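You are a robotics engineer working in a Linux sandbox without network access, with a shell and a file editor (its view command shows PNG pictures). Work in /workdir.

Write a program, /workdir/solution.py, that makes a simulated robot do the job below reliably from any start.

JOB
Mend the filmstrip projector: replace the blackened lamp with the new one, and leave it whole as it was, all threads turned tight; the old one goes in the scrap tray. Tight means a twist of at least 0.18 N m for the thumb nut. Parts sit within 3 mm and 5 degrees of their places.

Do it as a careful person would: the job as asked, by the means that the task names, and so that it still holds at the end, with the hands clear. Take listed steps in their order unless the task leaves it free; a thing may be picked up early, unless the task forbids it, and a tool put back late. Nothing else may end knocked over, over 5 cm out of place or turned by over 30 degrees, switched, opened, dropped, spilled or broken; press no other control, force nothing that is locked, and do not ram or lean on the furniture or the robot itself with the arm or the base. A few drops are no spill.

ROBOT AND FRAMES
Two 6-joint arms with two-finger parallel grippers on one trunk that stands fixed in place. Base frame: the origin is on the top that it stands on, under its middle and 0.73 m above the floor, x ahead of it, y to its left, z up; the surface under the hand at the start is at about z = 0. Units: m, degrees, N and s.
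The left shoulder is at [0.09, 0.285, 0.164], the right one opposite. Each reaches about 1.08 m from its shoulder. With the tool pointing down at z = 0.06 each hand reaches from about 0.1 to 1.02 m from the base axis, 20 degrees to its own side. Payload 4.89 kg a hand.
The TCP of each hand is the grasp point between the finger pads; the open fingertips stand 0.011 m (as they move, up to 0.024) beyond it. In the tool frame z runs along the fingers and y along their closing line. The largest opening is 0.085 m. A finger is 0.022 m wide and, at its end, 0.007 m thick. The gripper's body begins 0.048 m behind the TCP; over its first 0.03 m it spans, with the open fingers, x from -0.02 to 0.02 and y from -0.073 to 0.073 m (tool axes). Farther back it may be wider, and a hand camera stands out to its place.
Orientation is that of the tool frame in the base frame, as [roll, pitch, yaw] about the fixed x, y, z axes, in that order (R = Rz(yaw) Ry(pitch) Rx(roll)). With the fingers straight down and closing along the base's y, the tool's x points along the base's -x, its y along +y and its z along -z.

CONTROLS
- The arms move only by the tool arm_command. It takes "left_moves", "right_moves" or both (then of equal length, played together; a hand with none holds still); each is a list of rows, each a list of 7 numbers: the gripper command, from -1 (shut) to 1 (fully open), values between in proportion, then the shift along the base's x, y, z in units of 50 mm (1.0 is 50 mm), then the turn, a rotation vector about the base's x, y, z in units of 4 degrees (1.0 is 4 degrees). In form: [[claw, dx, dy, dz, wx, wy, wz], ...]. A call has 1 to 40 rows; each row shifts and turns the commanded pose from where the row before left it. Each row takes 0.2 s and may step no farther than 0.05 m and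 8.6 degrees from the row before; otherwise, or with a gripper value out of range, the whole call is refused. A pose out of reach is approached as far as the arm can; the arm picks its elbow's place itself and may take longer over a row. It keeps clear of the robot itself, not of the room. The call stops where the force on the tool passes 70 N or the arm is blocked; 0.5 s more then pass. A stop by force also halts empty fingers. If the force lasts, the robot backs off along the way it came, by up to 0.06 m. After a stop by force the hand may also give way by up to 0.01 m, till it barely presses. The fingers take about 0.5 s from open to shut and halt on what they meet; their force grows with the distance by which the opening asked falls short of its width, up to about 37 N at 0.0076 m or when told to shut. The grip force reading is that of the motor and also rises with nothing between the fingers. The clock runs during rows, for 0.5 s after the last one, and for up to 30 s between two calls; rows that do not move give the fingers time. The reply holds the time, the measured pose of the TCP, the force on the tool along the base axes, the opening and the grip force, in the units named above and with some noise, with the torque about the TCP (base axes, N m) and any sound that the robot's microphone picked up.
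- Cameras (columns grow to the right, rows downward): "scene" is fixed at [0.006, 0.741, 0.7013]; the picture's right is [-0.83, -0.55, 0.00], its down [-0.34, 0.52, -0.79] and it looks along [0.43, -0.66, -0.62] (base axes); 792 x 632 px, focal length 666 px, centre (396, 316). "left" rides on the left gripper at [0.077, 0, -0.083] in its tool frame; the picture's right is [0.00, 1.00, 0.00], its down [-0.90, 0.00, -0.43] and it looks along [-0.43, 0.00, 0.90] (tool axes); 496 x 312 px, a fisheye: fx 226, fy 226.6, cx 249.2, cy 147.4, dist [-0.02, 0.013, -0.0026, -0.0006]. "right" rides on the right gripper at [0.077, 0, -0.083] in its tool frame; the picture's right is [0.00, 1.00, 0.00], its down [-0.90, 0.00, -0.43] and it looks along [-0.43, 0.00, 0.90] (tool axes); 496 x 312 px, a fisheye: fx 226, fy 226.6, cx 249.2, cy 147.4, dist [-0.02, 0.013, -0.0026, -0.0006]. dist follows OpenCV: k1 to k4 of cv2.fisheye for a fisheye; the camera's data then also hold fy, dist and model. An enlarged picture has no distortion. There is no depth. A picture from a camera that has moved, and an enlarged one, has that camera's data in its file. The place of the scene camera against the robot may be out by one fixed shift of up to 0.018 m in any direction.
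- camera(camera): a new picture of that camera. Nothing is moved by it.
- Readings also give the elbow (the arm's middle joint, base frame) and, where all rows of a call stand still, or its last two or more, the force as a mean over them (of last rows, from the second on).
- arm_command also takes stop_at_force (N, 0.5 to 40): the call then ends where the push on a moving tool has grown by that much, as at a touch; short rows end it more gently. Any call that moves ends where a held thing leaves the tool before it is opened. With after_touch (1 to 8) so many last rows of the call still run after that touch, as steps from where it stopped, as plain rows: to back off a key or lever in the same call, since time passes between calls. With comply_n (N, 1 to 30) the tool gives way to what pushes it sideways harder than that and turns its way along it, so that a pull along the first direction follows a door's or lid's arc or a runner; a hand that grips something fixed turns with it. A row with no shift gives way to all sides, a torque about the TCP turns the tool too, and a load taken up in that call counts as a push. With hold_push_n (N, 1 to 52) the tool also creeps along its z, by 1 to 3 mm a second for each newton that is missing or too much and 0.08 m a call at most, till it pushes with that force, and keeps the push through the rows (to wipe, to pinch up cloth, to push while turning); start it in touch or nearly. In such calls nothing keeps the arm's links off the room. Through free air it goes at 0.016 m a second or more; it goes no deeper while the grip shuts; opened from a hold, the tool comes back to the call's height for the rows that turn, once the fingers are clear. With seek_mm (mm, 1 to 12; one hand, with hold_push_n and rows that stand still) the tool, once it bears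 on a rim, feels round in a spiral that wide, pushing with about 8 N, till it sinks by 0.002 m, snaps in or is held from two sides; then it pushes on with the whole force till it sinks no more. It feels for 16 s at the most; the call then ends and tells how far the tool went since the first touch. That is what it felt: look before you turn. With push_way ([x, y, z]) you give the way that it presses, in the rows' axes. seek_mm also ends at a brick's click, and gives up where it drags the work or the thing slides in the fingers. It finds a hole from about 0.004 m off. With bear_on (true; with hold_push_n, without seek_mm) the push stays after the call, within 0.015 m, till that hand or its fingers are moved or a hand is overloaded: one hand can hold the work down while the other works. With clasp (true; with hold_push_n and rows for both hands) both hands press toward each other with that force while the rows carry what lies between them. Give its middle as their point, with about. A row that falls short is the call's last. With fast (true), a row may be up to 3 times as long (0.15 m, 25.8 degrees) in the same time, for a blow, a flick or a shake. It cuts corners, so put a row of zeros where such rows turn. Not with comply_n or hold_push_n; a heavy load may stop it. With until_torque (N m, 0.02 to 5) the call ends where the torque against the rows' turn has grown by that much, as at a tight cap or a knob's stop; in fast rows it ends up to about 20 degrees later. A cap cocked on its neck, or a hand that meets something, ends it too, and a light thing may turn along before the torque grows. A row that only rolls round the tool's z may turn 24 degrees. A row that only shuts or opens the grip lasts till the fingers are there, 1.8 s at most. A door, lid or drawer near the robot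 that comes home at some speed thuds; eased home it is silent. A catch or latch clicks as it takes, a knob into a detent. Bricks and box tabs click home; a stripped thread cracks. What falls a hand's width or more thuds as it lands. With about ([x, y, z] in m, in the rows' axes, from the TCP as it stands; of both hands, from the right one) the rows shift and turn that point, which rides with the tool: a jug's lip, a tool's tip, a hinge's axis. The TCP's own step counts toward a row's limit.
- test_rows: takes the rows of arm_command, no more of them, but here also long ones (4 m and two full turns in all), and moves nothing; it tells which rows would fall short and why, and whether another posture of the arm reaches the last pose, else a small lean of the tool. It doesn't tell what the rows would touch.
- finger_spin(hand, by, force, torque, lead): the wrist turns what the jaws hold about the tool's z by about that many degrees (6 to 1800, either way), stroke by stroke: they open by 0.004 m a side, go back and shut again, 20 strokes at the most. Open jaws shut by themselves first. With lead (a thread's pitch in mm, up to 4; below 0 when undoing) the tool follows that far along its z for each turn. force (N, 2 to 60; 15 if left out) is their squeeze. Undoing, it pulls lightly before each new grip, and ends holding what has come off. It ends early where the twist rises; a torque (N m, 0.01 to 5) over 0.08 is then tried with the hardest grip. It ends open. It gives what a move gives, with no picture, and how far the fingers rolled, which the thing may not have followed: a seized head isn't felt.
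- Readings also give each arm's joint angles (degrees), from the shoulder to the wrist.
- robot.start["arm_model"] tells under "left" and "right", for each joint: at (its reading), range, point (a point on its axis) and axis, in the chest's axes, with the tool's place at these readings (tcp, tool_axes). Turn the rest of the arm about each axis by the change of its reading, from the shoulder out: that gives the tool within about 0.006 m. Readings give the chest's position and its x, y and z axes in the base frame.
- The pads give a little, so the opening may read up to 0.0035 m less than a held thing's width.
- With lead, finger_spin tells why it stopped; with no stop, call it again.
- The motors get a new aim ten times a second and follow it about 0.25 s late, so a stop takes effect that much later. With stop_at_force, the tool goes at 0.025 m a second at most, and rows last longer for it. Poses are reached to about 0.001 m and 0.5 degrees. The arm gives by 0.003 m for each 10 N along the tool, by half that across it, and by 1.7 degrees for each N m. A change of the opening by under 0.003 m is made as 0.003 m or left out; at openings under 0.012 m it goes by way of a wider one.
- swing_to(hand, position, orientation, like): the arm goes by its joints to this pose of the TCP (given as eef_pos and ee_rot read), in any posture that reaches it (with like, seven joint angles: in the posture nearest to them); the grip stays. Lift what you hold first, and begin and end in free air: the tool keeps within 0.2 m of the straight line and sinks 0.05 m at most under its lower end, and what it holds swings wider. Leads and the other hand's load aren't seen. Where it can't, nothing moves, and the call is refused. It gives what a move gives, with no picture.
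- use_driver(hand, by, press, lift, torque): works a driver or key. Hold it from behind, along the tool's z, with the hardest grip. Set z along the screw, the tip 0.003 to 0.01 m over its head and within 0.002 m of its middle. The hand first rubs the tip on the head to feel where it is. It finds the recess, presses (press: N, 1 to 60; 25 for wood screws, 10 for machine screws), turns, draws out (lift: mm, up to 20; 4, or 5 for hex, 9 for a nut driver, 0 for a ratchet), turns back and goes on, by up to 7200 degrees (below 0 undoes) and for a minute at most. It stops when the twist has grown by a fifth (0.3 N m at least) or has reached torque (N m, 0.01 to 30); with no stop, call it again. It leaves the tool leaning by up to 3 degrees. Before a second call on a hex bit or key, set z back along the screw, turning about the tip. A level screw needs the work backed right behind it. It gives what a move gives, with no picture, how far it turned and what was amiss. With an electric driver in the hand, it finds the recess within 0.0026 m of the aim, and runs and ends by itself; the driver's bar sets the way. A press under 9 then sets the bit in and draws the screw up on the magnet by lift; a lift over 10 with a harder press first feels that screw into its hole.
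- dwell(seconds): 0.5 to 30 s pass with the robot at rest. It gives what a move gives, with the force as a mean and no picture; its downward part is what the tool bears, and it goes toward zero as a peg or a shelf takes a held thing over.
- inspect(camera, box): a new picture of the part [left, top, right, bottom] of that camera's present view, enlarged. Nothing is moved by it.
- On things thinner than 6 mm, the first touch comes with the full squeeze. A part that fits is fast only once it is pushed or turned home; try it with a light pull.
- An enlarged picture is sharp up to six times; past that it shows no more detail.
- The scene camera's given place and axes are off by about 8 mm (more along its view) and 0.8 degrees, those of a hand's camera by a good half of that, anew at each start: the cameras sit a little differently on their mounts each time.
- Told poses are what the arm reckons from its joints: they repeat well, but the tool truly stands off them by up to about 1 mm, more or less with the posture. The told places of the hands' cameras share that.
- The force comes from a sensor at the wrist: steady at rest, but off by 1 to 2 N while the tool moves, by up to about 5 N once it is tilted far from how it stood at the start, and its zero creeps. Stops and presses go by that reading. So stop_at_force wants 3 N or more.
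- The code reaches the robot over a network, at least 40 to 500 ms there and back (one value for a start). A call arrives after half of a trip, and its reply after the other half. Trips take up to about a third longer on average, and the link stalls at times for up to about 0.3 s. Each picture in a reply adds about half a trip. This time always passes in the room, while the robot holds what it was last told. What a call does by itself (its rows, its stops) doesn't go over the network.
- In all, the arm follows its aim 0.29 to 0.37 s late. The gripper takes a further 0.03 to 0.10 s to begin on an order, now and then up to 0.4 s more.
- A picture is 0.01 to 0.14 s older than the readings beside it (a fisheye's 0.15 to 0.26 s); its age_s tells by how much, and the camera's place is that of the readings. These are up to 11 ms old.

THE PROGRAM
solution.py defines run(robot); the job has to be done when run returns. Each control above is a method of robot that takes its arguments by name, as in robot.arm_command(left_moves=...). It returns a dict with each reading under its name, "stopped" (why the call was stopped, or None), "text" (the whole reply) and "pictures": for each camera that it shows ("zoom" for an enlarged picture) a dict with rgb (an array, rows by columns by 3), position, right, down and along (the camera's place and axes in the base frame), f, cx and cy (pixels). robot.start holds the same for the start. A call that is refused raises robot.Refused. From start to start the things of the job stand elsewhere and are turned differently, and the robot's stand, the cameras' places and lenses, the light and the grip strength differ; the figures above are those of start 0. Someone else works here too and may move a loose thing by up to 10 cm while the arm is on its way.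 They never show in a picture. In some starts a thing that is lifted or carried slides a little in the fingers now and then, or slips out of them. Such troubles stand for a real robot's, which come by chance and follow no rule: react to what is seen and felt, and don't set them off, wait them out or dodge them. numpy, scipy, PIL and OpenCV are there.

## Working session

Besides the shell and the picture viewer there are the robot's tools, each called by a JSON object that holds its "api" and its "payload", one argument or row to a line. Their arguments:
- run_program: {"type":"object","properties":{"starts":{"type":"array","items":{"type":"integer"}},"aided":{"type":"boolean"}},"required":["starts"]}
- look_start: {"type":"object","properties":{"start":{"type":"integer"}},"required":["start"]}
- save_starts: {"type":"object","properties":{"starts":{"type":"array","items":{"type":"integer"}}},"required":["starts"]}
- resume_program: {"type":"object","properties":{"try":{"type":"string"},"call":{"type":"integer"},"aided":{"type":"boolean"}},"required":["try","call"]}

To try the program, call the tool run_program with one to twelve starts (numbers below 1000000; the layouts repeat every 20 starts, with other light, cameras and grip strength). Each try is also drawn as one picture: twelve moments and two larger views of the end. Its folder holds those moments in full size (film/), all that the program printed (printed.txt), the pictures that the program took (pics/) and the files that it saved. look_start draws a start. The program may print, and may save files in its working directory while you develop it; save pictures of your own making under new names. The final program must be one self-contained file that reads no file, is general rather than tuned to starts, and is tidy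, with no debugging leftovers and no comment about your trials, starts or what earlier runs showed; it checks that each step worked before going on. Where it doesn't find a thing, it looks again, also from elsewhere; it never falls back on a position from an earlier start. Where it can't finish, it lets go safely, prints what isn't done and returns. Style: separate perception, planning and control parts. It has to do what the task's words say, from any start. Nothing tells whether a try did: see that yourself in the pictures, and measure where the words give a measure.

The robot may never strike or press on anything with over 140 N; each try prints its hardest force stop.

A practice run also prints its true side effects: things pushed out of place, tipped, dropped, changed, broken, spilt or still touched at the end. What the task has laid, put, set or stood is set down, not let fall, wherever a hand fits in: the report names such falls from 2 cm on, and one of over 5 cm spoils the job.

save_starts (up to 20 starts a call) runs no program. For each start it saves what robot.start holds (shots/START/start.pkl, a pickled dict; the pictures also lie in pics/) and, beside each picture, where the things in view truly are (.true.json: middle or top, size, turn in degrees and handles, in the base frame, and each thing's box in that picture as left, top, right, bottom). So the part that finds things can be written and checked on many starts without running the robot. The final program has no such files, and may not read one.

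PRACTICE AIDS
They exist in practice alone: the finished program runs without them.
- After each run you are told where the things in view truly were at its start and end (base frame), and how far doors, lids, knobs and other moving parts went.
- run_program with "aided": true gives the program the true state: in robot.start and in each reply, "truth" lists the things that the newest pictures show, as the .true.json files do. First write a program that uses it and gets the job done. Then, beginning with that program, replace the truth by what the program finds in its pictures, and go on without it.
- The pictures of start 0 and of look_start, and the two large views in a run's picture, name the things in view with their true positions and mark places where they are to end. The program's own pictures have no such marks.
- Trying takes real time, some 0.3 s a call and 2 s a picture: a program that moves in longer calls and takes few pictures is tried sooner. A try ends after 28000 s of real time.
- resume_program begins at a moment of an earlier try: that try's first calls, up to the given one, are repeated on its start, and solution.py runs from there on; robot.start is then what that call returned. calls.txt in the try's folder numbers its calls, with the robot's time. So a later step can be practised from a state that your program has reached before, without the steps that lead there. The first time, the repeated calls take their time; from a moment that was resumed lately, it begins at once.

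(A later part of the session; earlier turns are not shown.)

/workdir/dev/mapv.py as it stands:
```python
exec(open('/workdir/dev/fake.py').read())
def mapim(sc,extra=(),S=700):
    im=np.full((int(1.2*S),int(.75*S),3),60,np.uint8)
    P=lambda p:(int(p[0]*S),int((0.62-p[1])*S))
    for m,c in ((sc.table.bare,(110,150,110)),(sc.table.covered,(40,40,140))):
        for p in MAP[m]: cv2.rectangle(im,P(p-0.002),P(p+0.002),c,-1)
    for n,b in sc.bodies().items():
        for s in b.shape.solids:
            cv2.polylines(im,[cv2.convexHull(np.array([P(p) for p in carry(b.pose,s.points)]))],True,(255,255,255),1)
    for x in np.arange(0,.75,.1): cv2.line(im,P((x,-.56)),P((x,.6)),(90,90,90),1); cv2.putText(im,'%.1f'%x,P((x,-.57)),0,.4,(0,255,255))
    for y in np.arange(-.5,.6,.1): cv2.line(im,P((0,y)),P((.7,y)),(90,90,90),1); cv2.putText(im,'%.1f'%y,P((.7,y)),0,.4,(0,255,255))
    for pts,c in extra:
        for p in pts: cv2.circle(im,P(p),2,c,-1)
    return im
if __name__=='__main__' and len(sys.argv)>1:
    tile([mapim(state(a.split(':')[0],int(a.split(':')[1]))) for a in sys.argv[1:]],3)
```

```bash
cd /workdir && cat src/f_job.py
```

```text
# ==================================================================================================
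# The job
# ==================================================================================================

WORK_MIDDLE, WORK_RADIUS = np.array([0.36, 0.0, 0.0]), 0.45
VANTAGES = [pointing_down((0.37, y, 0.36), pitch=20) for y in (0.0, -0.18, 0.22)]
HIGH = 0.42
TORQUE = 0.27  # N m, half as much again as counts as tight


class Lost(Failure):
    """Things are not where they were."""

    def __init__(self, *names):
        super().__init__(f"the {' and the '.join(names)} could not be seen in place")
        self.names = names


class Job:
    """The steps of the job. Each starts from the scene as it is, so it can be tried again."""

    TRIES = 5

    def __init__(self, robot):
        self.robot = robot
        self.arm = Arm(robot, "left")
        self.scene = Scene()
        self.eye = Eye(self.arm, self.scene)
        self.planner = Planner(self.arm, self.scene)
        self.pinch = None
        self.tried = []  # the tool poses of grips that have come to nothing
        self.lost = set()  # things that have to be looked for
        self.rough = set()  # things that were only seen from afar
        self.fitted = set()  # parts that were put on and felt to go home

    def steps(self):
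        steps = [("make room", self.make_room), ("find the projector", self.find_projector),
                 ("calibrate the camera", self.calibrate), ("find the other things", self.survey),
                 ("stand the new lamp up", self.stand_lamp)]
        steps += [(f"take the {name} off", partial(self.remove, name)) for name in (*NUTS, *COVERS[::-1])]
        steps += [("put the old lamp in the scrap tray", self.scrap)]
        steps += [(f"fit the {name}", partial(self.install, name)) for name in ("new lamp", *COVERS)]
        steps += [(f"screw the {name} tight", partial(self.fasten, name)) for name in NUTS[::-1]]
        return steps + [("check the work", self.check)]

    def attempt(self, label, step):
        for tried in range(self.TRIES):
            try:
                if tried:
                    self.recover()
                step()
                return True
            except Failure as failure:
                print(f"Trying to {label}: {failure}.")
                self.note(failure)
        return False

    def note(self, failure):
        if isinstance(failure, Dropped) and self.scene.held:
            self.lost.add(self.scene.held)
            self.scene.mounted.discard(self.scene.held)
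            self.scene.let_go(self.arm.pose)
        elif isinstance(failure, Lost):
            self.lost.update(failure.names)

    def give_up(self):
        """Set down what is held, and take the hand away."""
        for step in (self.get_clear, lambda: self.scene.held and self.park(self.scene.held), self.get_clear, self.withdraw):
            try:
                step()
            except Failure as failure:
                print(f"While stopping: {failure}.")
                self.note(failure)

    # ---- Moving about ----------------------------------------------------------------------------

    def go(self, goals):
        """Go to the first of some poses that can be reached."""
        self.arm.follow(self.planner.first_route(goals))

    def travel(self, path):
        """Follow a path, and make sure before its descent that the things stand where they stood."""
        top = max(index for index, tool in enumerate(path) if tool[2, 3] > max(p[2, 3] for p in path) - 1e-4)
        self.arm.follow(path[:top + 1])
        missing = self.eye.missing()
        if missing:
            raise Lost(*missing)
        if path[top + 1:]:
            self.arm.follow(path[top + 1:])

    def make_room(self):
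        other = Arm(self.robot, "right")
        other.move(at_height(other.pose, HIGH), 0.04)
        other.move(pointing_down((0.50, -0.43, HIGH + 0.03)), 0.04)
        self.arm.move(at_height(self.arm.pose, HIGH), 0.04)

    def withdraw(self):
        self.go(VANTAGES)

    def get_clear(self):
        """Take the hand out from among the things."""
        if self.scene.held:
            for _ in range(5):
                if not self.planner.passable(self.arm.pose, self.arm.opening):
                    self.arm.move(shift(z=0.03) @ self.arm.pose, 0.008)
        else:
            self.arm.open(np.clip(self.arm.opening + 0.012, 0.03, FULL_OPENING))
            if not self.planner.passable(self.arm.pose, self.arm.opening):
                self.arm.move(backed_off(self.arm.pose), 0.01)

    def recover(self):
        self.get_clear()
        self.withdraw()
        self.lost.update(self.eye.missing(self.lost))
        for name in [name for name in KINDS if name in self.lost]:
            self.search(name)
            self.lost.remove(name)

    # ---- Looking ---------------------------------------------------------------------------------

    def still_seated(self, name):
        """Whether a part that was last on or over its seat is there."""
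        self.scene.mounted.discard(name)
        seat = self.scene.seat(name)
        if name in self.scene.poses and norm((place(self.scene.poses[name]) - place(seat))[:2]) < 0.04:
            views = []
            for _ in range(2):
                self.go(self.planner.lookouts(carry(seat, KINDS[name].shape.middle), views))
                self.locate("projector")
                views.append(self.eye.view(carry(self.scene.seat(name), KINDS[name].shape.middle),
                                           KINDS[name].shape.radius + 0.03))
                if self.eye.finds_seated(name, views[-1]):
                    return True
        self.fitted.discard(name)
        return False

    def search(self, name):
        """Find a thing anew: on its seat, near where it was or anywhere, from one vantage after another."""
        if name in SEATS and self.still_seated(name):
            return
        areas, vantages = [(WORK_MIDDLE, WORK_RADIUS)], [[vantage] for vantage in VANTAGES]
        if name in self.scene.poses:
            middle = self.scene.body(name).middle
            areas.insert(0, (middle, 0.14))
            vantages.insert(0, [pointing_down((*middle[:2], 0.3), yaw, 15) for yaw in (0, 180)] + VANTAGES)
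        for goals in vantages:
            self.go(goals)
            wide = self.eye.view()
            if any(self.eye.find(name, wide, centre, radius) for centre, radius in areas):
                self.rough.add(name)
                return
        raise Failure(f"the {name} was not found")

    def examine(self, name):
        """Measure a part that may lie in any way, and what it may lie on, from two sides."""
        taken, good = [], []
        while len(good) < 2:
            if len(taken) == len(good) + 2:
                raise Lost(name)
            middle = self.scene.body(name).middle
            self.go(self.planner.lookouts(middle, taken))
            for support in ("projector", "tray", "holder"):
                if self.scene.body(support).distance(middle) < 0.06:
                    self.eye.measure(support, self.eye.close_view(support))
            taken.append(self.eye.close_view(name, 0.03))
            if self.eye.make_out(name, [*good, taken[-1]]):
                good.append(taken[-1])
        self.rough.remove(name)

    def find_projector(self):
        self.scene.mounted = {"old lamp", *COVERS, *NUTS}
        self.search("projector")
        self.search("leaflet")

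    def calibrate(self):
        """Find how the camera sits on its mount by looking at the hood from all round."""
        self.eye.correction = np.eye(4)
        views, poses = [], []
        for height, yaw, pitch in ((0.30, 0, 15), (0.22, 0, 0), (0.22, -110, 0), (0.22, 110, 0)):
            projector = self.scene.poses["projector"]
            self.go([pointing_down(carry(projector, (0, 0, height)), yaw, pitch)])
            view = self.eye.close_view("hood").without("hood", "clamp bar", "chimney", "old lamp", "projector")
            pose = slide(view, self.scene.body("hood"), 0.016, np.eye(4))
            pose, support = fit_edges([view], Body(HOOD.shape, pose), (8, 8, 8, 1, 1, 4), np.eye(4))
            if support < HOOD.support:
                raise Lost("projector")
            views.append(view)
            poses.append(pose)
        correction, hood, miss = solve_mount(views, poses)
        if miss > 3.0:
            raise Lost("projector")
        self.eye.correction = correction
        self.scene.poses.update({name: hood @ inv(SEATS["hood"].pose) @ SEATS[name].pose for name in self.scene.mounted})
        self.scene.poses["projector"] = hood @ inv(SEATS["hood"].pose)

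    def survey(self):
        for name in ("tray", "holder", "new lamp"):
            self.search(name)
        for vantage in (VANTAGES[2], *VANTAGES[:2]):
            self.go([vantage])
            self.scene.table.update(self.eye.view())

    def locate(self, name):
        """Measure a thing that should be in view; one that lies on its side may have rolled."""
        radius = 0.022 if tilt(self.scene.poses[name]) > 45 else 0.010
        if not self.eye.measure(name, self.eye.close_view(name), radius):
            raise Lost("projector", name) if name in self.scene.mounted else Lost(name)

    # ---- Taking and setting down -----------------------------------------------------------------

    def reach_for(self, name):
        """Put the open fingers round a part."""
        if name in self.rough:
            self.examine(name)
        grip, path = self.planner.grip(name, self.tried)
        self.tried.append(grip.tool)
        self.arm.open(grip.pinch.opening)
        self.travel(path)
        if name in self.scene.mounted:
            self.locate("projector")
        self.locate(name)
        grip = self.planner.renewed(name, grip)
        self.arm.move(backed_off(grip.tool, 0.035))
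        if self.arm.feel(grip.tool, 6) and norm(place(self.arm.pose) - place(grip.tool)) > 0.004:
            raise Lost(name)
        return grip

    def hold(self, name, grip):
        """Shut the fingers, which centres the part between them."""
        if not self.arm.close(grip.pinch.width):
            raise Lost(name)
        short = place(inv(self.arm.pose) @ grip.tool) * (1, 0, 1)
        self.scene.held, self.scene.in_hand, self.pinch = name, shift(*short) @ grip.in_hand, grip.pinch
        self.fitted.discard(name)
        self.tried.clear()

    def lift(self, name):
        rise = 0.03
        if name in self.scene.mounted:
            if "lamp" in name.split() and not self.arm.pull(45):
                self.release()
                raise Failure("the lamp does not come out of its socket")
            rise = POST_TOP + 0.008 - self.scene.load(self.arm.pose).pose[2, 3]
            self.scene.mounted.remove(name)
        self.arm.move(shift(z=rise) @ self.arm.pose, 0.008)

    def take(self, name):
        if self.scene.held != name:
            self.hold(name, self.reach_for(name))
            self.lift(name)
        self.scene.mounted.discard(name)
        if not self.eye.measure_load():
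            self.park(name)
            raise Lost(name)

    def release(self):
        self.arm.open(self.pinch.opening)
        self.scene.let_go(self.arm.pose)
        self.arm.move(backed_off(self.arm.pose), 0.01)

    def put_down(self, name, spots, leans=(0,), on=None):
        """Stand the held part at one of the spots, or lay it there if it can't be stood up."""
        goal, path = self.planner.set_down(name, self.pinch, spots, leans)
        self.travel(path)
        if on:
            before = self.scene.poses[on]
            self.locate(on)
            goal = self.scene.poses[on] @ inv(before) @ goal
        slack = 0.005 if self.eye.measure_load() else 0.022
        tool = goal @ inv(self.scene.in_hand)
        self.arm.move(shift(z=slack + 0.005) @ tool)
        touched = self.arm.feel(shift(z=-slack - 0.003) @ tool, 4)
        if not touched or self.arm.pose[2, 3] > tool[2, 3] + slack:
            raise Failure(f"the {name} did not come to rest where it should")
        self.release()
        self.scene.poses[name][2, 3] = goal[2, 3]
        if not (tilt(goal) < 10 and self.eye.measure(name, self.eye.close_view(name))):
            self.search(name)

    def park(self, name):
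        self.put_down(name, self.planner.spots(name))

    def stand_lamp(self):
        for _ in range(4):
            if self.scene.held is None and tilt(self.scene.poses["new lamp"]) < 10:
                return
            self.take("new lamp")
            self.park("new lamp")
        raise Failure("the new lamp still lies on its side")

    # ---- Taking the projector apart --------------------------------------------------------------

    def unscrew(self, name):
        grip = self.reach_for(name)
        for _ in range(8):
            free = "come off" in self.arm.spin(-1800)
            if not free:
                self.centre_on(name)
                free = self.arm.close(grip.pinch.width) and self.arm.pull(6)
            if free:
                self.hold(name, Grip(grip.pinch, self.arm.pose @ grip.in_hand, grip.in_hand))
                self.lift(name)
                return
        raise Failure(f"the {name} does not come off")

    def centre_on(self, name):
        """Measure a nut between the open fingers, and set them square round it again."""
        self.scene.poses[name][2, 3] += self.arm.pose[2, 3] - self.planner.options(name)[0].tool[2, 3]
        if not self.eye.measure(name, self.eye.close_view(name), 0.005, Eye.THREADED):
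            raise Lost("projector", name)
        self.arm.move(pointing_down(place(self.planner.options(name)[0].tool), heading(self.arm.pose[:3, 1]) - 90))

    def in_the_way(self, name):
        x, y, _ = carry(inv(self.scene.poses["projector"]), self.scene.body(name).middle)
        return self.scene.held == name or abs(x) < 0.07 and -0.16 < y < 0.05

    def remove(self, name):
        if name in self.scene.mounted and name in NUTS and self.scene.held != name:
            self.unscrew(name)
        if self.in_the_way(name):
            self.take(name)
            self.park(name)

    def in_tray(self, name):
        middle = carry(inv(self.scene.poses["tray"]), self.scene.body(name).middle)
        return self.scene.held != name and np.all(np.abs(middle) < (0.045, 0.035, 0.04))

    def scrap(self):
        if not self.in_tray("old lamp"):
            self.take("old lamp")
            spots = [(0, 0), (0.015, 0), (-0.015, 0), (0, 0.012), (0, -0.012)]
            self.put_down("old lamp", carry(self.scene.poses["tray"], [(*spot, TRAY_FLOOR) for spot in spots]),
                          leans=(0, 4, 8), on="tray")

    # ---- Putting it together ---------------------------------------------------------------------

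    def take_upright(self, name):
        """Take a part so that it hangs straight under the hand, standing it up first if need be."""
        for _ in range(5):
            self.take(name)
            if self.pinch is KINDS[name].pinches[0] and tilt(DOWN @ self.scene.in_hand) < (3 if name in NUTS else 6):
                return
            self.park(name)
        raise Failure(f"the {name} does not hang straight")

    def over_seat(self, name, height):
        """The tool's pose at which the held part is that high over its seat."""
        seat, in_hand = self.scene.seat(name), self.scene.in_hand
        twins = [seat @ turn(z=yaw) @ inv(in_hand) for yaw in ((0,) if name == "hood" else (0, 180))]
        return shift(z=height) @ max(twins, key=lambda tool: tool[1, 1])

    def height_over_seat(self, name):
        return self.arm.pose[2, 3] - self.over_seat(name, 0)[2, 3]

    def offer(self, name):
        """Line the held part up with its seat, just over where it meets its guide."""
        clear = POST_TOP + 0.02 - SEATS[name].pose[2, 3]
        aside = self.scene.poses["projector"][:3, 1] * (0.09 if name == "hood" else 0.035)
        self.travel(self.planner.first_route([shift(*aside) @ self.over_seat(name, clear)]))
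        self.locate("projector")
        self.eye.measure_load()
        self.arm.move(self.over_seat(name, clear))
        self.arm.move(self.over_seat(name, clear - 0.008), 0.008)
        self.locate("projector")
        self.eye.measure_load()
        if self.arm.feel(self.over_seat(name, SEATS[name].entry + 0.006)):
            raise Failure(f"the {name} met something over its seat")
        self.arm.move(self.over_seat(name, SEATS[name].entry + 0.003))

    def lower(self, name, slack):
        """Lower the held part until it bears within `slack` of its seat, feeling for the way in if it catches."""
        for _ in range(7):
            before = self.height_over_seat(name)
            self.arm.feel(shift(z=-0.004 - before) @ self.arm.pose)
            height = self.height_over_seat(name)
            if before - height < 0.001:
                if height < slack:
                    return
                self.arm.press(8, seek_mm=3)
                self.arm.move(turned(self.arm.pose, turn(*rotation_between(self.arm.pose, self.over_seat(name, 0)))))
        raise Failure(f"the {name} does not go down on its seat")

    def push_home(self, name):
        for force in (22, 34, 48):
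            self.arm.press(force)
            if "snap" in self.arm.sounds:
                return
        raise Failure(f"the {name} did not snap in")

    def verify(self, name):
        """Make sure that a part that was let go of sits on its seat."""
        self.fitted.add(name)
        self.scene.poses[name] = self.scene.seat(name)
        self.locate(name)

    def install(self, name):
        if name in self.fitted:
            return
        self.take_upright(name)
        self.arm.sounds = ""
        self.offer(name)
        self.lower(name, 0.005)
        if name == "new lamp":
            self.push_home(name)
        self.scene.mounted.add(name)
        self.release()
        self.verify(name)

    def start_nut(self, name):
        """Bring a nut onto its thread, and leave the fingers round it."""
        if name in self.scene.mounted and self.scene.held != name:
            self.reach_for(name)
            return
        self.take_upright(name)
        self.offer(name)
        self.lower(name, 0.009)
        self.scene.let_go(self.arm.pose)
        self.scene.mounted.add(name)

    def fasten(self, name):
        if name in self.fitted:
            return
        self.start_nut(name)
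        for _ in range(6):
            tight = "rose to the torque" in self.arm.spin(1800, torque=TORQUE)
            self.centre_on(name)
            if tight:
                self.arm.move(backed_off(self.arm.pose), 0.01)
                if self.scene.poses[name][2, 3] < self.scene.seat(name)[2, 3] + 0.003:
                    return self.verify(name)
                self.unscrew(name)
                raise Failure(f"the {name} jammed before it was down")
        raise Failure(f"the {name} does not get tight")

    def check(self):
        """Look the work over, and leave the hand high over it."""
        self.scrap()
        for name in NUTS:
            self.fasten(name)
        for names in (("tray", "old lamp"), ("projector", "hood", *NUTS)):
            self.go(self.planner.lookouts(self.scene.body(names[1]).middle))
            for name in names:
                self.locate(name)
        self.withdraw()
        if not self.in_tray("old lamp"):
            raise Failure("the old lamp is not in the tray")


def run(robot):
    job = Job(robot)
    steps = job.steps()
    for index, (label, step) in enumerate(steps):
        if not job.attempt(label, step):
            job.give_up()
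            print("Not done:", "; ".join(label for label, _ in steps[index:]))
            return
    print("The lamp is replaced and the projector is whole again.")
```

```bash
cd /workdir && cat dev/dbg.py dev/build.py dev/lg.sh dev/ed.py dev/plan1.py
```

```text
# ---------------- debug hooks (development only) ----------------
import pickle, time, traceback, base64, zlib
np.set_printoptions(precision=4, suppress=True, linewidth=200)
_LOG = open('log.txt', 'w'); _N = [0]; _TRUTH = {}; _J = []
def log(*a):
    print(*a, file=_LOG, flush=True)
def _b(T, sh=None):
    p = place(T) if sh is None else carry(T, sh.middle)
    return '(%.1f %.1f %.1f) yaw %.1f tilt %.1f' % (*(p * 1000), heading(T[:3, 0] if tilt(T) < 45 else T[:3, 2]), tilt(T))
_TN = {'projector': 'filmstrip projector', 'leaflet': 'projector leaflet', 'tray': 'scrap tray', 'holder': 'lamp holder', 'hood': 'lamp hood',
       'clamp bar': 'bar', 'chimney': 'chimney', 'first nut': 'thumb nut', 'second nut': 'thumb nut', 'old lamp': 'blackened lamp', 'new lamp': 'new lamp'}
def _err(name, T):
    m = carry(T, KINDS[name].shape.middle)
    if name == 'projector': m = carry(T, (0, -0.055, 0.075))
    c = [t for t in _TRUTH.get('t', []) if 'centre' in t and _TN[name] in t['name']]
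    if not c: return ''
    t = min(c, key=lambda t: norm(np.array(t['centre']) - m))
    return 'ERR %s true yaw %s tilt %s' % (np.round((m - t['centre']) * 1000, 1), t.get('yaw'), t.get('tilt'))
_call = Arm.call
def _dcall(self, control, **k):
    _N[0] += 1
    try: r = _call(self, control, **k)
    except Failure as e:
        log(_N[0], control, 'REFUSED', e); raise
    if 'truth' in r and control in ('camera', 'inspect'): _TRUTH['t'] = r['truth']
    if control in ('camera', 'inspect'): return r
    extra = [l[:220] for l in r['text'].split('\n') if not l.startswith(('left_', 'right_', 'chest', 'time:', 'left joints allow', 'right joints allow', 'truth'))]
    if control == 'test_rows':
        if 'every row is in reach' not in r['text']: log(_N[0], 'test', *extra)
        return r
    o = {a: b for a, b in k.items() if 'moves' not in a and a != 'hand'}
    h = self.side
    log(_N[0], control[:3], r.get('time'), h[0], r[h + '_eef_pos'], r[h + '_ee_rot'], 'F', r[h + '_contact_force'], 'w', r[h + '_grip_width'], o or '', *extra)
    return r
Arm.call = _dcall
def _state(sc):
    return dict(poses={k: v.copy() for k, v in sc.poses.items()}, mounted=set(sc.mounted), held=sc.held, in_hand=sc.in_hand)
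_view = Eye.view
_VIEWS = open('views.pkl', 'wb')
def _dview(self, *a):
    v = _view(self, *a); v.n = _N[0]
    pickle.dump(dict(n=v.n, lens={k: x for k, x in v.lens.items() if k != 'rgb'}, corr=self.correction, tc=v.table_colour, opening=self.arm.opening,
                     tool=v.bodies['hand'].pose, truth=_TRUTH.get('t'), **_state(self.scene)), _VIEWS); _VIEWS.flush()
    return v
Eye.view = _dview
_FITS = []
_fit = fit_edges
def fit_edges(views, body, *a, **k):
    r = _fit(views, body, *a, **k); _FITS.append((views[-1], Body(body.shape, r[0]), r[1])); return r
def _overlay(tag, fit):
    v, b, s = fit
    im = v.lens['rgb'][:, :, ::-1].copy()
    P, _ = v.outline(b)
    for u in v.project(carry(b.pose, P)): cv2.circle(im, tuple(int(round(a * 16)) for a in u), 12, (0, 255, 0), -1, cv2.LINE_AA, 4)
    cv2.imwrite('o%03d_%s.jpg' % (v.n, tag.replace(' ', '')), im)
_measure = Eye.measure
def _dmeasure(self, name, view, *a, **k):
    _FITS.clear(); before = self.scene.poses[name].copy(); t = time.process_time()
    r = _measure(self, name, view, *a, **k); f = max(_FITS, key=lambda f: f[2])
    log('   measure', view.n, name, r, 'sup %.2f' % f[2], _b(f[1].pose), 'moved', np.round((place(f[1].pose) - place(before)) * 1000, 1), _err(name, f[1].pose), '%.1fs' % (time.process_time() - t))
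    _overlay(name, f); return r
Eye.measure = _dmeasure
_ml = Eye.measure_load
def _dml(self):
    _FITS.clear(); before = self.scene.in_hand.copy(); t = time.process_time()
    r = _ml(self); f = max(_FITS, key=lambda f: f[2]); ih = inv(f[0].bodies['hand'].pose) @ f[1].pose; sh = KINDS[self.scene.held].shape
    log('   load', f[0].n, self.scene.held, r, 'sup %.2f' % f[2], 'moved', np.round((carry(ih, sh.middle) - carry(before, sh.middle)) * 1000, 1), np.round(rotation_between(before, ih), 1), _err(self.scene.held, f[1].pose), '%.1fs' % (time.process_time() - t))
    _overlay('load', f); return r
Eye.measure_load = _dml
_find = Eye.find
def _dfind(self, name, *a, **k):
    _FITS.clear(); t = time.process_time(); r = _find(self, name, *a, **k)
    log('   find', name, r, [(f[0].n, round(tilt(f[1].pose)), round(f[2], 2)) for f in _FITS], (_b(self.scene.poses[name]), _err(name, self.scene.poses[name])) if r else '', '%.1fs' % (time.process_time() - t))
    if _FITS: _overlay('find' + name, max(_FITS, key=lambda f: f[2]))
    return r
Eye.find = _dfind
def _logged(fn):
    f = getattr(Eye, fn)
    def g(self, name, *a, **k):
        _FITS.clear(); t = time.process_time(); r = f(self, name, *a, **k)
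        log('  ', fn, _N[0], name, r, [(round(tilt(x[1].pose)), round(x[2], 2)) for x in _FITS], (_b(self.scene.poses[name]), _err(name, self.scene.poses[name])) if r else '', '%.1fs' % (time.process_time() - t))
        if _FITS: _overlay(fn + name, max(_FITS, key=lambda x: x[2]))
        return r
    setattr(Eye, fn, g)
_logged('make_out'); _logged('finds_seated')
_sm = solve_mount
def solve_mount(views, poses):
    r = _sm(views, poses); log('   mount', np.round(place(r[0]) * 1000, 1), np.round(rotation_between(np.eye(4), r[0]), 2), _b(r[1]), 'rms %.2f' % r[2], [round(f[2], 2) for f in _FITS[-4:]]); return r
def _timed(cls, name):
    f = getattr(cls, name)
    def g(self, *a, **k):
        t = time.process_time()
        try: return f(self, *a, **k)
        finally:
            if time.process_time() - t > 1.5: log('   slow', name, '%.1fs' % (time.process_time() - t))
    setattr(cls, name, g)
for _c, _n in ((Planner, 'grip'), (Planner, 'set_down'), (Planner, 'first_route'), (Eye, 'missing')): _timed(_c, _n)
_note = Job.note
def _dnote(self, failure):
    log('!! FAIL', type(failure).__name__, failure, [f.name for f in traceback.extract_tb(failure.__traceback__)][1:]); _note(self, failure)
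Job.note = _dnote
_attempt = Job.attempt
def _dattempt(self, label, step):
    labels = [l for l, _ in self.steps()]; i = labels.index(label)
    if RESUME:
        if i < RESUME['i']: return True
        if i == RESUME['i']:
            vars(self.scene).update(RESUME['scene']); vars(self.scene.table).update(RESUME['table']); vars(self.eye).update(RESUME['eye'])
            self.arm.claw = RESUME['claw']; _N[0] = RESUME['n']; vars(self).update(RESUME.get('job', {}))
    if STOP is not None and i > STOP: return True
    _DROP['step'] = i
    log('==', i, label, 'after call', _N[0], 'cpu %.0f' % time.process_time())
    pickle.dump(dict(i=i, n=_N[0], scene=_state(self.scene), table=vars(self.scene.table), claw=self.arm.claw, job=dict(lost=self.lost, rough=self.rough, fitted=self.fitted),
                     eye={k: v for k, v in vars(self.eye).items() if k in ('correction', 'table_colour', 'mount')},
                     start={k: v for k, v in self.robot.start.items() if k in ('arm_model', 'chest position')}, lens={k: v for k, v in self.eye.lens.items() if k != 'rgb'}), open('state%02d.pkl' % i, 'wb'))
    return _attempt(self, label, step)
Job.attempt = _dattempt
_run = run
def run(robot):
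    if RESUME:
        robot.start.update(RESUME['start']); robot.start['pictures'] = {'left': dict(RESUME['lens'], rgb=np.zeros((312, 496, 3), np.uint8))}
    try: _run(robot)
    except Exception:
        log(traceback.format_exc()); raise
# ---- fault injection: DROPS = [(part, n-th hold of it, share of the carried distance in m)], chosen per start by PLAN
_DROP = {'count': {}, 'left': None}
_hold = Job.hold
def _dhold(self, name, grip):
    _hold(self, name, grip)
    _DROP['left'] = _plan(self.robot).pop(_DROP['step'], None)
Job.hold = _dhold
def _plan(robot):
    if 'plan' not in _DROP:
        lamp = [t['centre'] for t in robot.start.get('truth', []) if t['name'] == 'new lamp']
        key = min(LAMPS, key=lambda k: norm(np.array(LAMPS[k]) - lamp[0])) if lamp and not RESUME else 'resume'
        _DROP['plan'] = PLAN.get(key, {}); log('   plan', key, _DROP['plan'])
    return _DROP['plan']
_follow = Arm.follow
def _dfollow(self, path):
    if self.held_width is not None and _DROP['left'] is not None:
        for i, (a, b) in enumerate(zip([self.pose, *path], path)):
            _DROP['left'] -= norm(place(a) - place(b))
            if _DROP['left'] <= 0:
                _DROP['left'] = None; w = self.held_width
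                rows = self.rows(path[:i + 2]); rows[-1][0] = min(1, 2 * (w + 0.008) / FULL_OPENING - 1)
                self.held_width = None; log('   INJECT drop')
                self.command(rows + [[rows[-1][0], 0, 0, 0, 0, 0, 0]] * 2); self.held_width = w
                self.command(self.still(2))
                return _follow(self, path[i + 2:] or path[-1:])
    return _follow(self, path)
Arm.follow = _dfollow
LAMPS = {0: [0.183, -0.203, 0.013], 1: [0.325, -0.218, 0.023], 2: [0.292, -0.143, 0.023], 3: [0.25, -0.127, 0.013], 4: [0.236, -0.184, 0.015], 5: [0.252, -0.188, 0.023], 6: [0.225, -0.22, 0.015], 7: [0.369, -0.212, 0.012], 8: [0.317, -0.152, 0.022], 9: [0.321, -0.161, 0.023], 10: [0.282, -0.241, 0.012], 11: [0.329, -0.188, 0.022], 12: [0.279, -0.2, 0.023], 13: [0.286, -0.163, 0.017], 14: [0.285, -0.278, 0.013], 15: [0.318, -0.164, 0.012], 16: [0.307, -0.231, 0.023], 17: [0.27, -0.204, 0.023], 18: [0.299, -0.113, 0.013], 19: [0.294, -0.142, 0.023]}
PLAN = {}
"""build.py [final|dbg] [stop=N] [resume=RUN:STEP] [extra=file]"""
import sys,glob,base64,zlib
a=dict(x.split('=') for x in sys.argv[2:])
s='\n\n'.join(open(f).read().strip('\n')+'\n' for f in sorted(glob.glob('/workdir/src/*.py')))
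if sys.argv[1]=='dbg':
    s+=open('/workdir/dev/dbg.py').read()+'STOP = %s\n'%a.get('stop')
    if 'resume' in a:
        import pickle
        r,i=a['resume'].split(':'); b=open(f'/workdir/runs/{r}/state{int(i):02d}.pkl','rb').read()
        s+='RESUME = pickle.loads(zlib.decompress(base64.b64decode(%r)))\n'%base64.b64encode(zlib.compress(b))
        print('resume try',r,'call',pickle.loads(b)['n'])
    else: s+='RESUME = None\n'
    if 'extra' in a: s+=open(a['extra']).read()
open('/workdir/solution.py','w').write(s)
compile(s,'solution.py','exec')
#!/bin/bash
# lg.sh RUN [from] [to] : log without plain moves (A=1 keeps them)
f=$(ls -d /workdir/runs/$1*|head -1)/log.txt
sed -e 's/head pan, tilt: \[[^]]*\] *//' $f | { if [ -n "$A" ]; then cat; else grep -v '^[0-9]* arm.*w 0.0[0-9]* *$'; fi; } | sed -e 's/stopped in row [0-9]* (left hand): the force on the tool changed by as much as was asked.*/TOUCH/' -e 's/true yaw //' -e 's/the commanded pose.*//' -e 's/test left hand would fall short: row [0-9, ]*(row [0-9]*: \([^;]*\);.*/test \1/' -e "s/{'stop_at_force': \([0-9.]*\)}/f\1/" -e 's/, /,/g' | cut -c1-${W:-200} | sed -n "${2:-1},${3:-\$}p"
def sub(f,a,b):
    import glob
    f=glob.glob(f'/workdir/src/{f}_*.py')[0] if len(f)==1 else f
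    s=open(f).read(); assert s.count(a)==1,(f,a,s.count(a)); open(f,'w').write(s.replace(a,b))
def between(f,a,b,new):
    import glob
    f=glob.glob(f'/workdir/src/{f}_*.py')[0] if len(f)==1 else f
    s=open(f).read(); assert s.count(a)==1,(f,a,s.count(a)); i=s.index(a); j=s.index(b,i+1) if b else len(s)
    open(f,'w').write(s[:i]+new+s[j:])
PLAN = {0: {4:.03, 5:.03, 13:.04}, 1: {6:.08, 12:.04, 14:.04}, 3: {8:.03, 11:.04, 15:.04}, 4: {9:.04, 10:.04, 16:.15},
        5: {8:.12, 11:.20}, 6: {10:.20, 13:.20}, 9: {7:.04, 9:.18}, 11: {5:.10, 12:.20}, 12: {7:.25}, 13: {4:.10, 14:.20},
        17: {8:.20, 15:.22}, 19: {10:.35, 11:.35}}
```

```bash
cd /workdir && cp -r src /tmp/src_v4 && cat /tmp/t21.py dev/fake.py dev/park.py dev/pl.py; ls runs | tail -30 | tr '\n' ' '
```

```text
exec(open('/workdir/dev/mapv.py').read().split("if __name__")[0])
ims=[]
for run,name,st in (('029_start3','new lamp',11),('029_start5','clamp bar',13),('029_start19','old lamp',10)):
    R=records(run); n=max(R); r=R[n]; sc=state(run,st); sc.poses=dict(r['poses']); sc.mounted=r['mounted']
    arm=FakeArm(int(run.split('start')[1])); arm.follow(straight(arm.pose,VANTAGES[0])); pl=Planner(arm,sc)
    print(run,brief(sc.poses[name],KINDS[name].shape),[ (t['centre'],t.get('yaw'),t.get('tilt')) for t in r['truth'] if name.split()[-1] in t['name']])
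    out=[]
    for g in pl.options(name):
        gaps={k:min(m.gap(b) for back in (0,.025,.055) for m in (hand(backed_off(g.tool,back),g.pinch.opening),Body(CAMERA,backed_off(g.tool,back)))) for k,b in sc.bodies(name).items()}
        k=min(gaps,key=gaps.get); out.append((round(gaps[k]*1000,1),k,g.pinch.width,round(heading(g.tool[:3,1])),round(180-tilt(g.tool)),tilt_after(KINDS[name],g),round(1000*lowest(g.tool,g.pinch.width),1),pl.approach(g) is not None))
    for o in sorted(out)[::-1][:4]: print('  ',o)
    ns=[k for k in R if 'dist' not in R[k]['lens']]; 
    ls=[l for l in open(r['dir']+'/log.txt') if 'make_out' in l and name in l][-2:]
    for l in ls:
        v=load(run,int(l.split()[1])); ims.append(cv2.resize(draw(v.without(name),[sc.body(name)]),(400,400)))
tile(ims,6,W=270)
exec(open('/workdir/dev/pl.py').read())
def euler(p,r):
    T=shift(*p); T[:3,:3]=Rotation.from_euler('xyz',r,degrees=True).as_matrix(); return T
class FakeArm:
    side='left'
    def __init__(s,start=0):
        st=pickle.load(open(f'/workdir/shots/{start}/start.pkl','rb'))
        s.robot=type('R',(),{'start':st}); s.chain=Chain(st,'left'); s.joints=list(st['left_joint angles']); s.pose=euler(st['left_eef_pos'],st['left_ee_rot']); s.opening=0.04; s.tests=0
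    def follow(s,path):
        c=s.chain; a=np.array(s.joints)[c.used]
        for goal in path:
            for _ in range(20):
                tool,points,axes=c.forward(a)
                e=np.r_[place(goal)-place(tool),np.radians(rotation_between(tool,goal))]
                if abs(e).max()<1e-5: break
                J=np.c_[np.cross(axes,place(tool)-points),axes].T
                a=a+np.degrees(np.clip(np.linalg.solve(J.T@J+1e-6*np.eye(6),J.T@e),-.5,.5))
        j=np.zeros(7); j[c.used]=a; s.joints=list(j); s.pose=path[-1]
    def reaches(s,path): s.tests+=1; return True
def state(run,i):
    st=pickle.load(open(glob.glob(f'/workdir/runs/{run}')[0]+'/state%02d.pkl'%i,'rb'))
    sc=Scene(); vars(sc).update(st['scene']); vars(sc.table).update(st['table']); return sc
"""offline: park all parts in turn, draw layout"""
exec(open('/workdir/dev/mapv.py').read().split("if __name__")[0])
ims=[]
for run in sys.argv[1:]:
    sc=state(run,5); arm=FakeArm(int(run.split('start')[1])); pl=Planner(arm,sc); t=time.time(); out=[]
    arm.follow(straight(arm.pose,pointing_down((.33,.12,.3))))
    for name in (*NUTS,*COVERS[::-1]):
        g=pl.options(name)[0]; tool=shift(z=POST_TOP+.008-sc.poses[name][2,3])@g.tool
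        arm.follow(straight(arm.pose,tool)); sc.held=name; sc.in_hand=g.in_hand; sc.mounted.remove(name)
        goal,path=pl.set_down(name,g.pinch,pl.spots(name),(0,))
        sc.poses[name]=goal; sc.held=None; out.append('%s(%d,%d,%d)'%(name[:5],*(place(goal)[:2]*1000),heading(path[-1][:3,1])-90))
    print(run,*out,'%.1fs'%(time.time()-t)); ims.append(mapim(sc,S=440))
tile(ims,5)
import sys,pickle,glob,time,os,numpy as np,cv2
np.set_printoptions(precision=4,suppress=True,linewidth=200)
exec(compile('\n\n'.join(open(f).read() for f in sorted(glob.glob('/workdir/src/*.py'))),'src','exec'))
I4=np.eye(4)
_cache={}
def records(run):
    d=sorted(glob.glob(f'/workdir/runs/{run}*'))[0]
    if d not in _cache:
        out={}; f=open(d+'/views.pkl','rb')
        while True:
            try: r=pickle.load(f); r['dir']=d; out[r['n']]=r
            except EOFError: break
        fs=sorted((f for f in glob.glob(d+'/pics/*.png') if '/000_' not in f),key=lambda f:int(os.path.basename(f).split('_')[0]))
        for r,f in zip(out.values(),fs[len(fs)-len(out):]): r['file']=f
        _cache[d]=out
    return _cache[d]
def scene_of(r):
    s=Scene(); s.poses=dict(r['poses']); s.mounted=set(r['mounted']); s.held=r['held']; s.in_hand=r['in_hand']; return s
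def load(run,n):
    r=records(run)[n]; pic=dict(r['lens']); pic['rgb']=cv2.imread(r['file'])[:,:,::-1]
    s=scene_of(r); b={'hand':hand(r['tool'],r['opening']),**s.bodies()}
    if s.held: b[s.held]=s.load(r['tool'])
    v=View(pic,r['corr'],r['tc'],b); v.r=r; v.scene=s; v.n=n
    return v
def eye_of(v):
    e=Eye.__new__(Eye); e.scene=v.scene; e.view=lambda *a: v; return e
def draw(v,bodies,scale=2,im=None,col=(0,255,0)):
    if im is None: im=cv2.resize(v.lens['rgb'][:,:,::-1],None,fx=scale,fy=scale,interpolation=cv2.INTER_CUBIC)
    for b in bodies:
        P,n=v.outline(b); dots(v,carry(b.pose,P),im,scale,col)
    return im
def dots(v,P,im,scale,col=(0,255,0)):
    for u in v.project(P): cv2.circle(im,tuple(int(round(((a+0.5)*scale-0.5)*16)) for a in u),14,col,-1,cv2.LINE_AA,4)
def crop(v,im,scale,P,half):
    u=(v.project(P)*scale).astype(int); h=int(half/v.pixel_size(P)*scale)
    return cv2.resize(cv2.getRectSubPix(im,(2*h,2*h),tuple(map(float,u))),(300,300))
def tile(ims,cols,out='/workdir/pics/a.png',W=None):
    if W: ims=[cv2.resize(i,(W,int(W*i.shape[0]/i.shape[1])),interpolation=cv2.INTER_AREA) for i in ims]
    H=max(i.shape[0] for i in ims); Wd=max(i.shape[1] for i in ims)
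    ims=[cv2.copyMakeBorder(i,0,H-i.shape[0],0,Wd-i.shape[1],cv2.BORDER_CONSTANT) for i in ims]
    while len(ims)%cols: ims.append(np.zeros_like(ims[0]))
    cv2.imwrite(out,np.vstack([np.hstack(ims[i:i+cols]) for i in range(0,len(ims),cols)]))
def brief(T,sh=None):
    p=place(T) if sh is None else carry(T,sh.middle)
    return '(%.1f %.1f %.1f) yaw %.1f tilt %.1f'%(*(p*1000),heading(T[:3,0] if tilt(T)<45 else T[:3,2]),tilt(T))
022_start5 023_start5 024_start5 025_start0 026_start5 027_start0 028_start10 028_start14 028_start15 028_start16 028_start17 028_start18 028_start2 028_start3 028_start5 028_start6 028_start7 028_start8 029_start0 029_start1 029_start11 029_start12 029_start13 029_start17 029_start19 029_start3 029_start4 029_start5 029_start6 029_start9 
```

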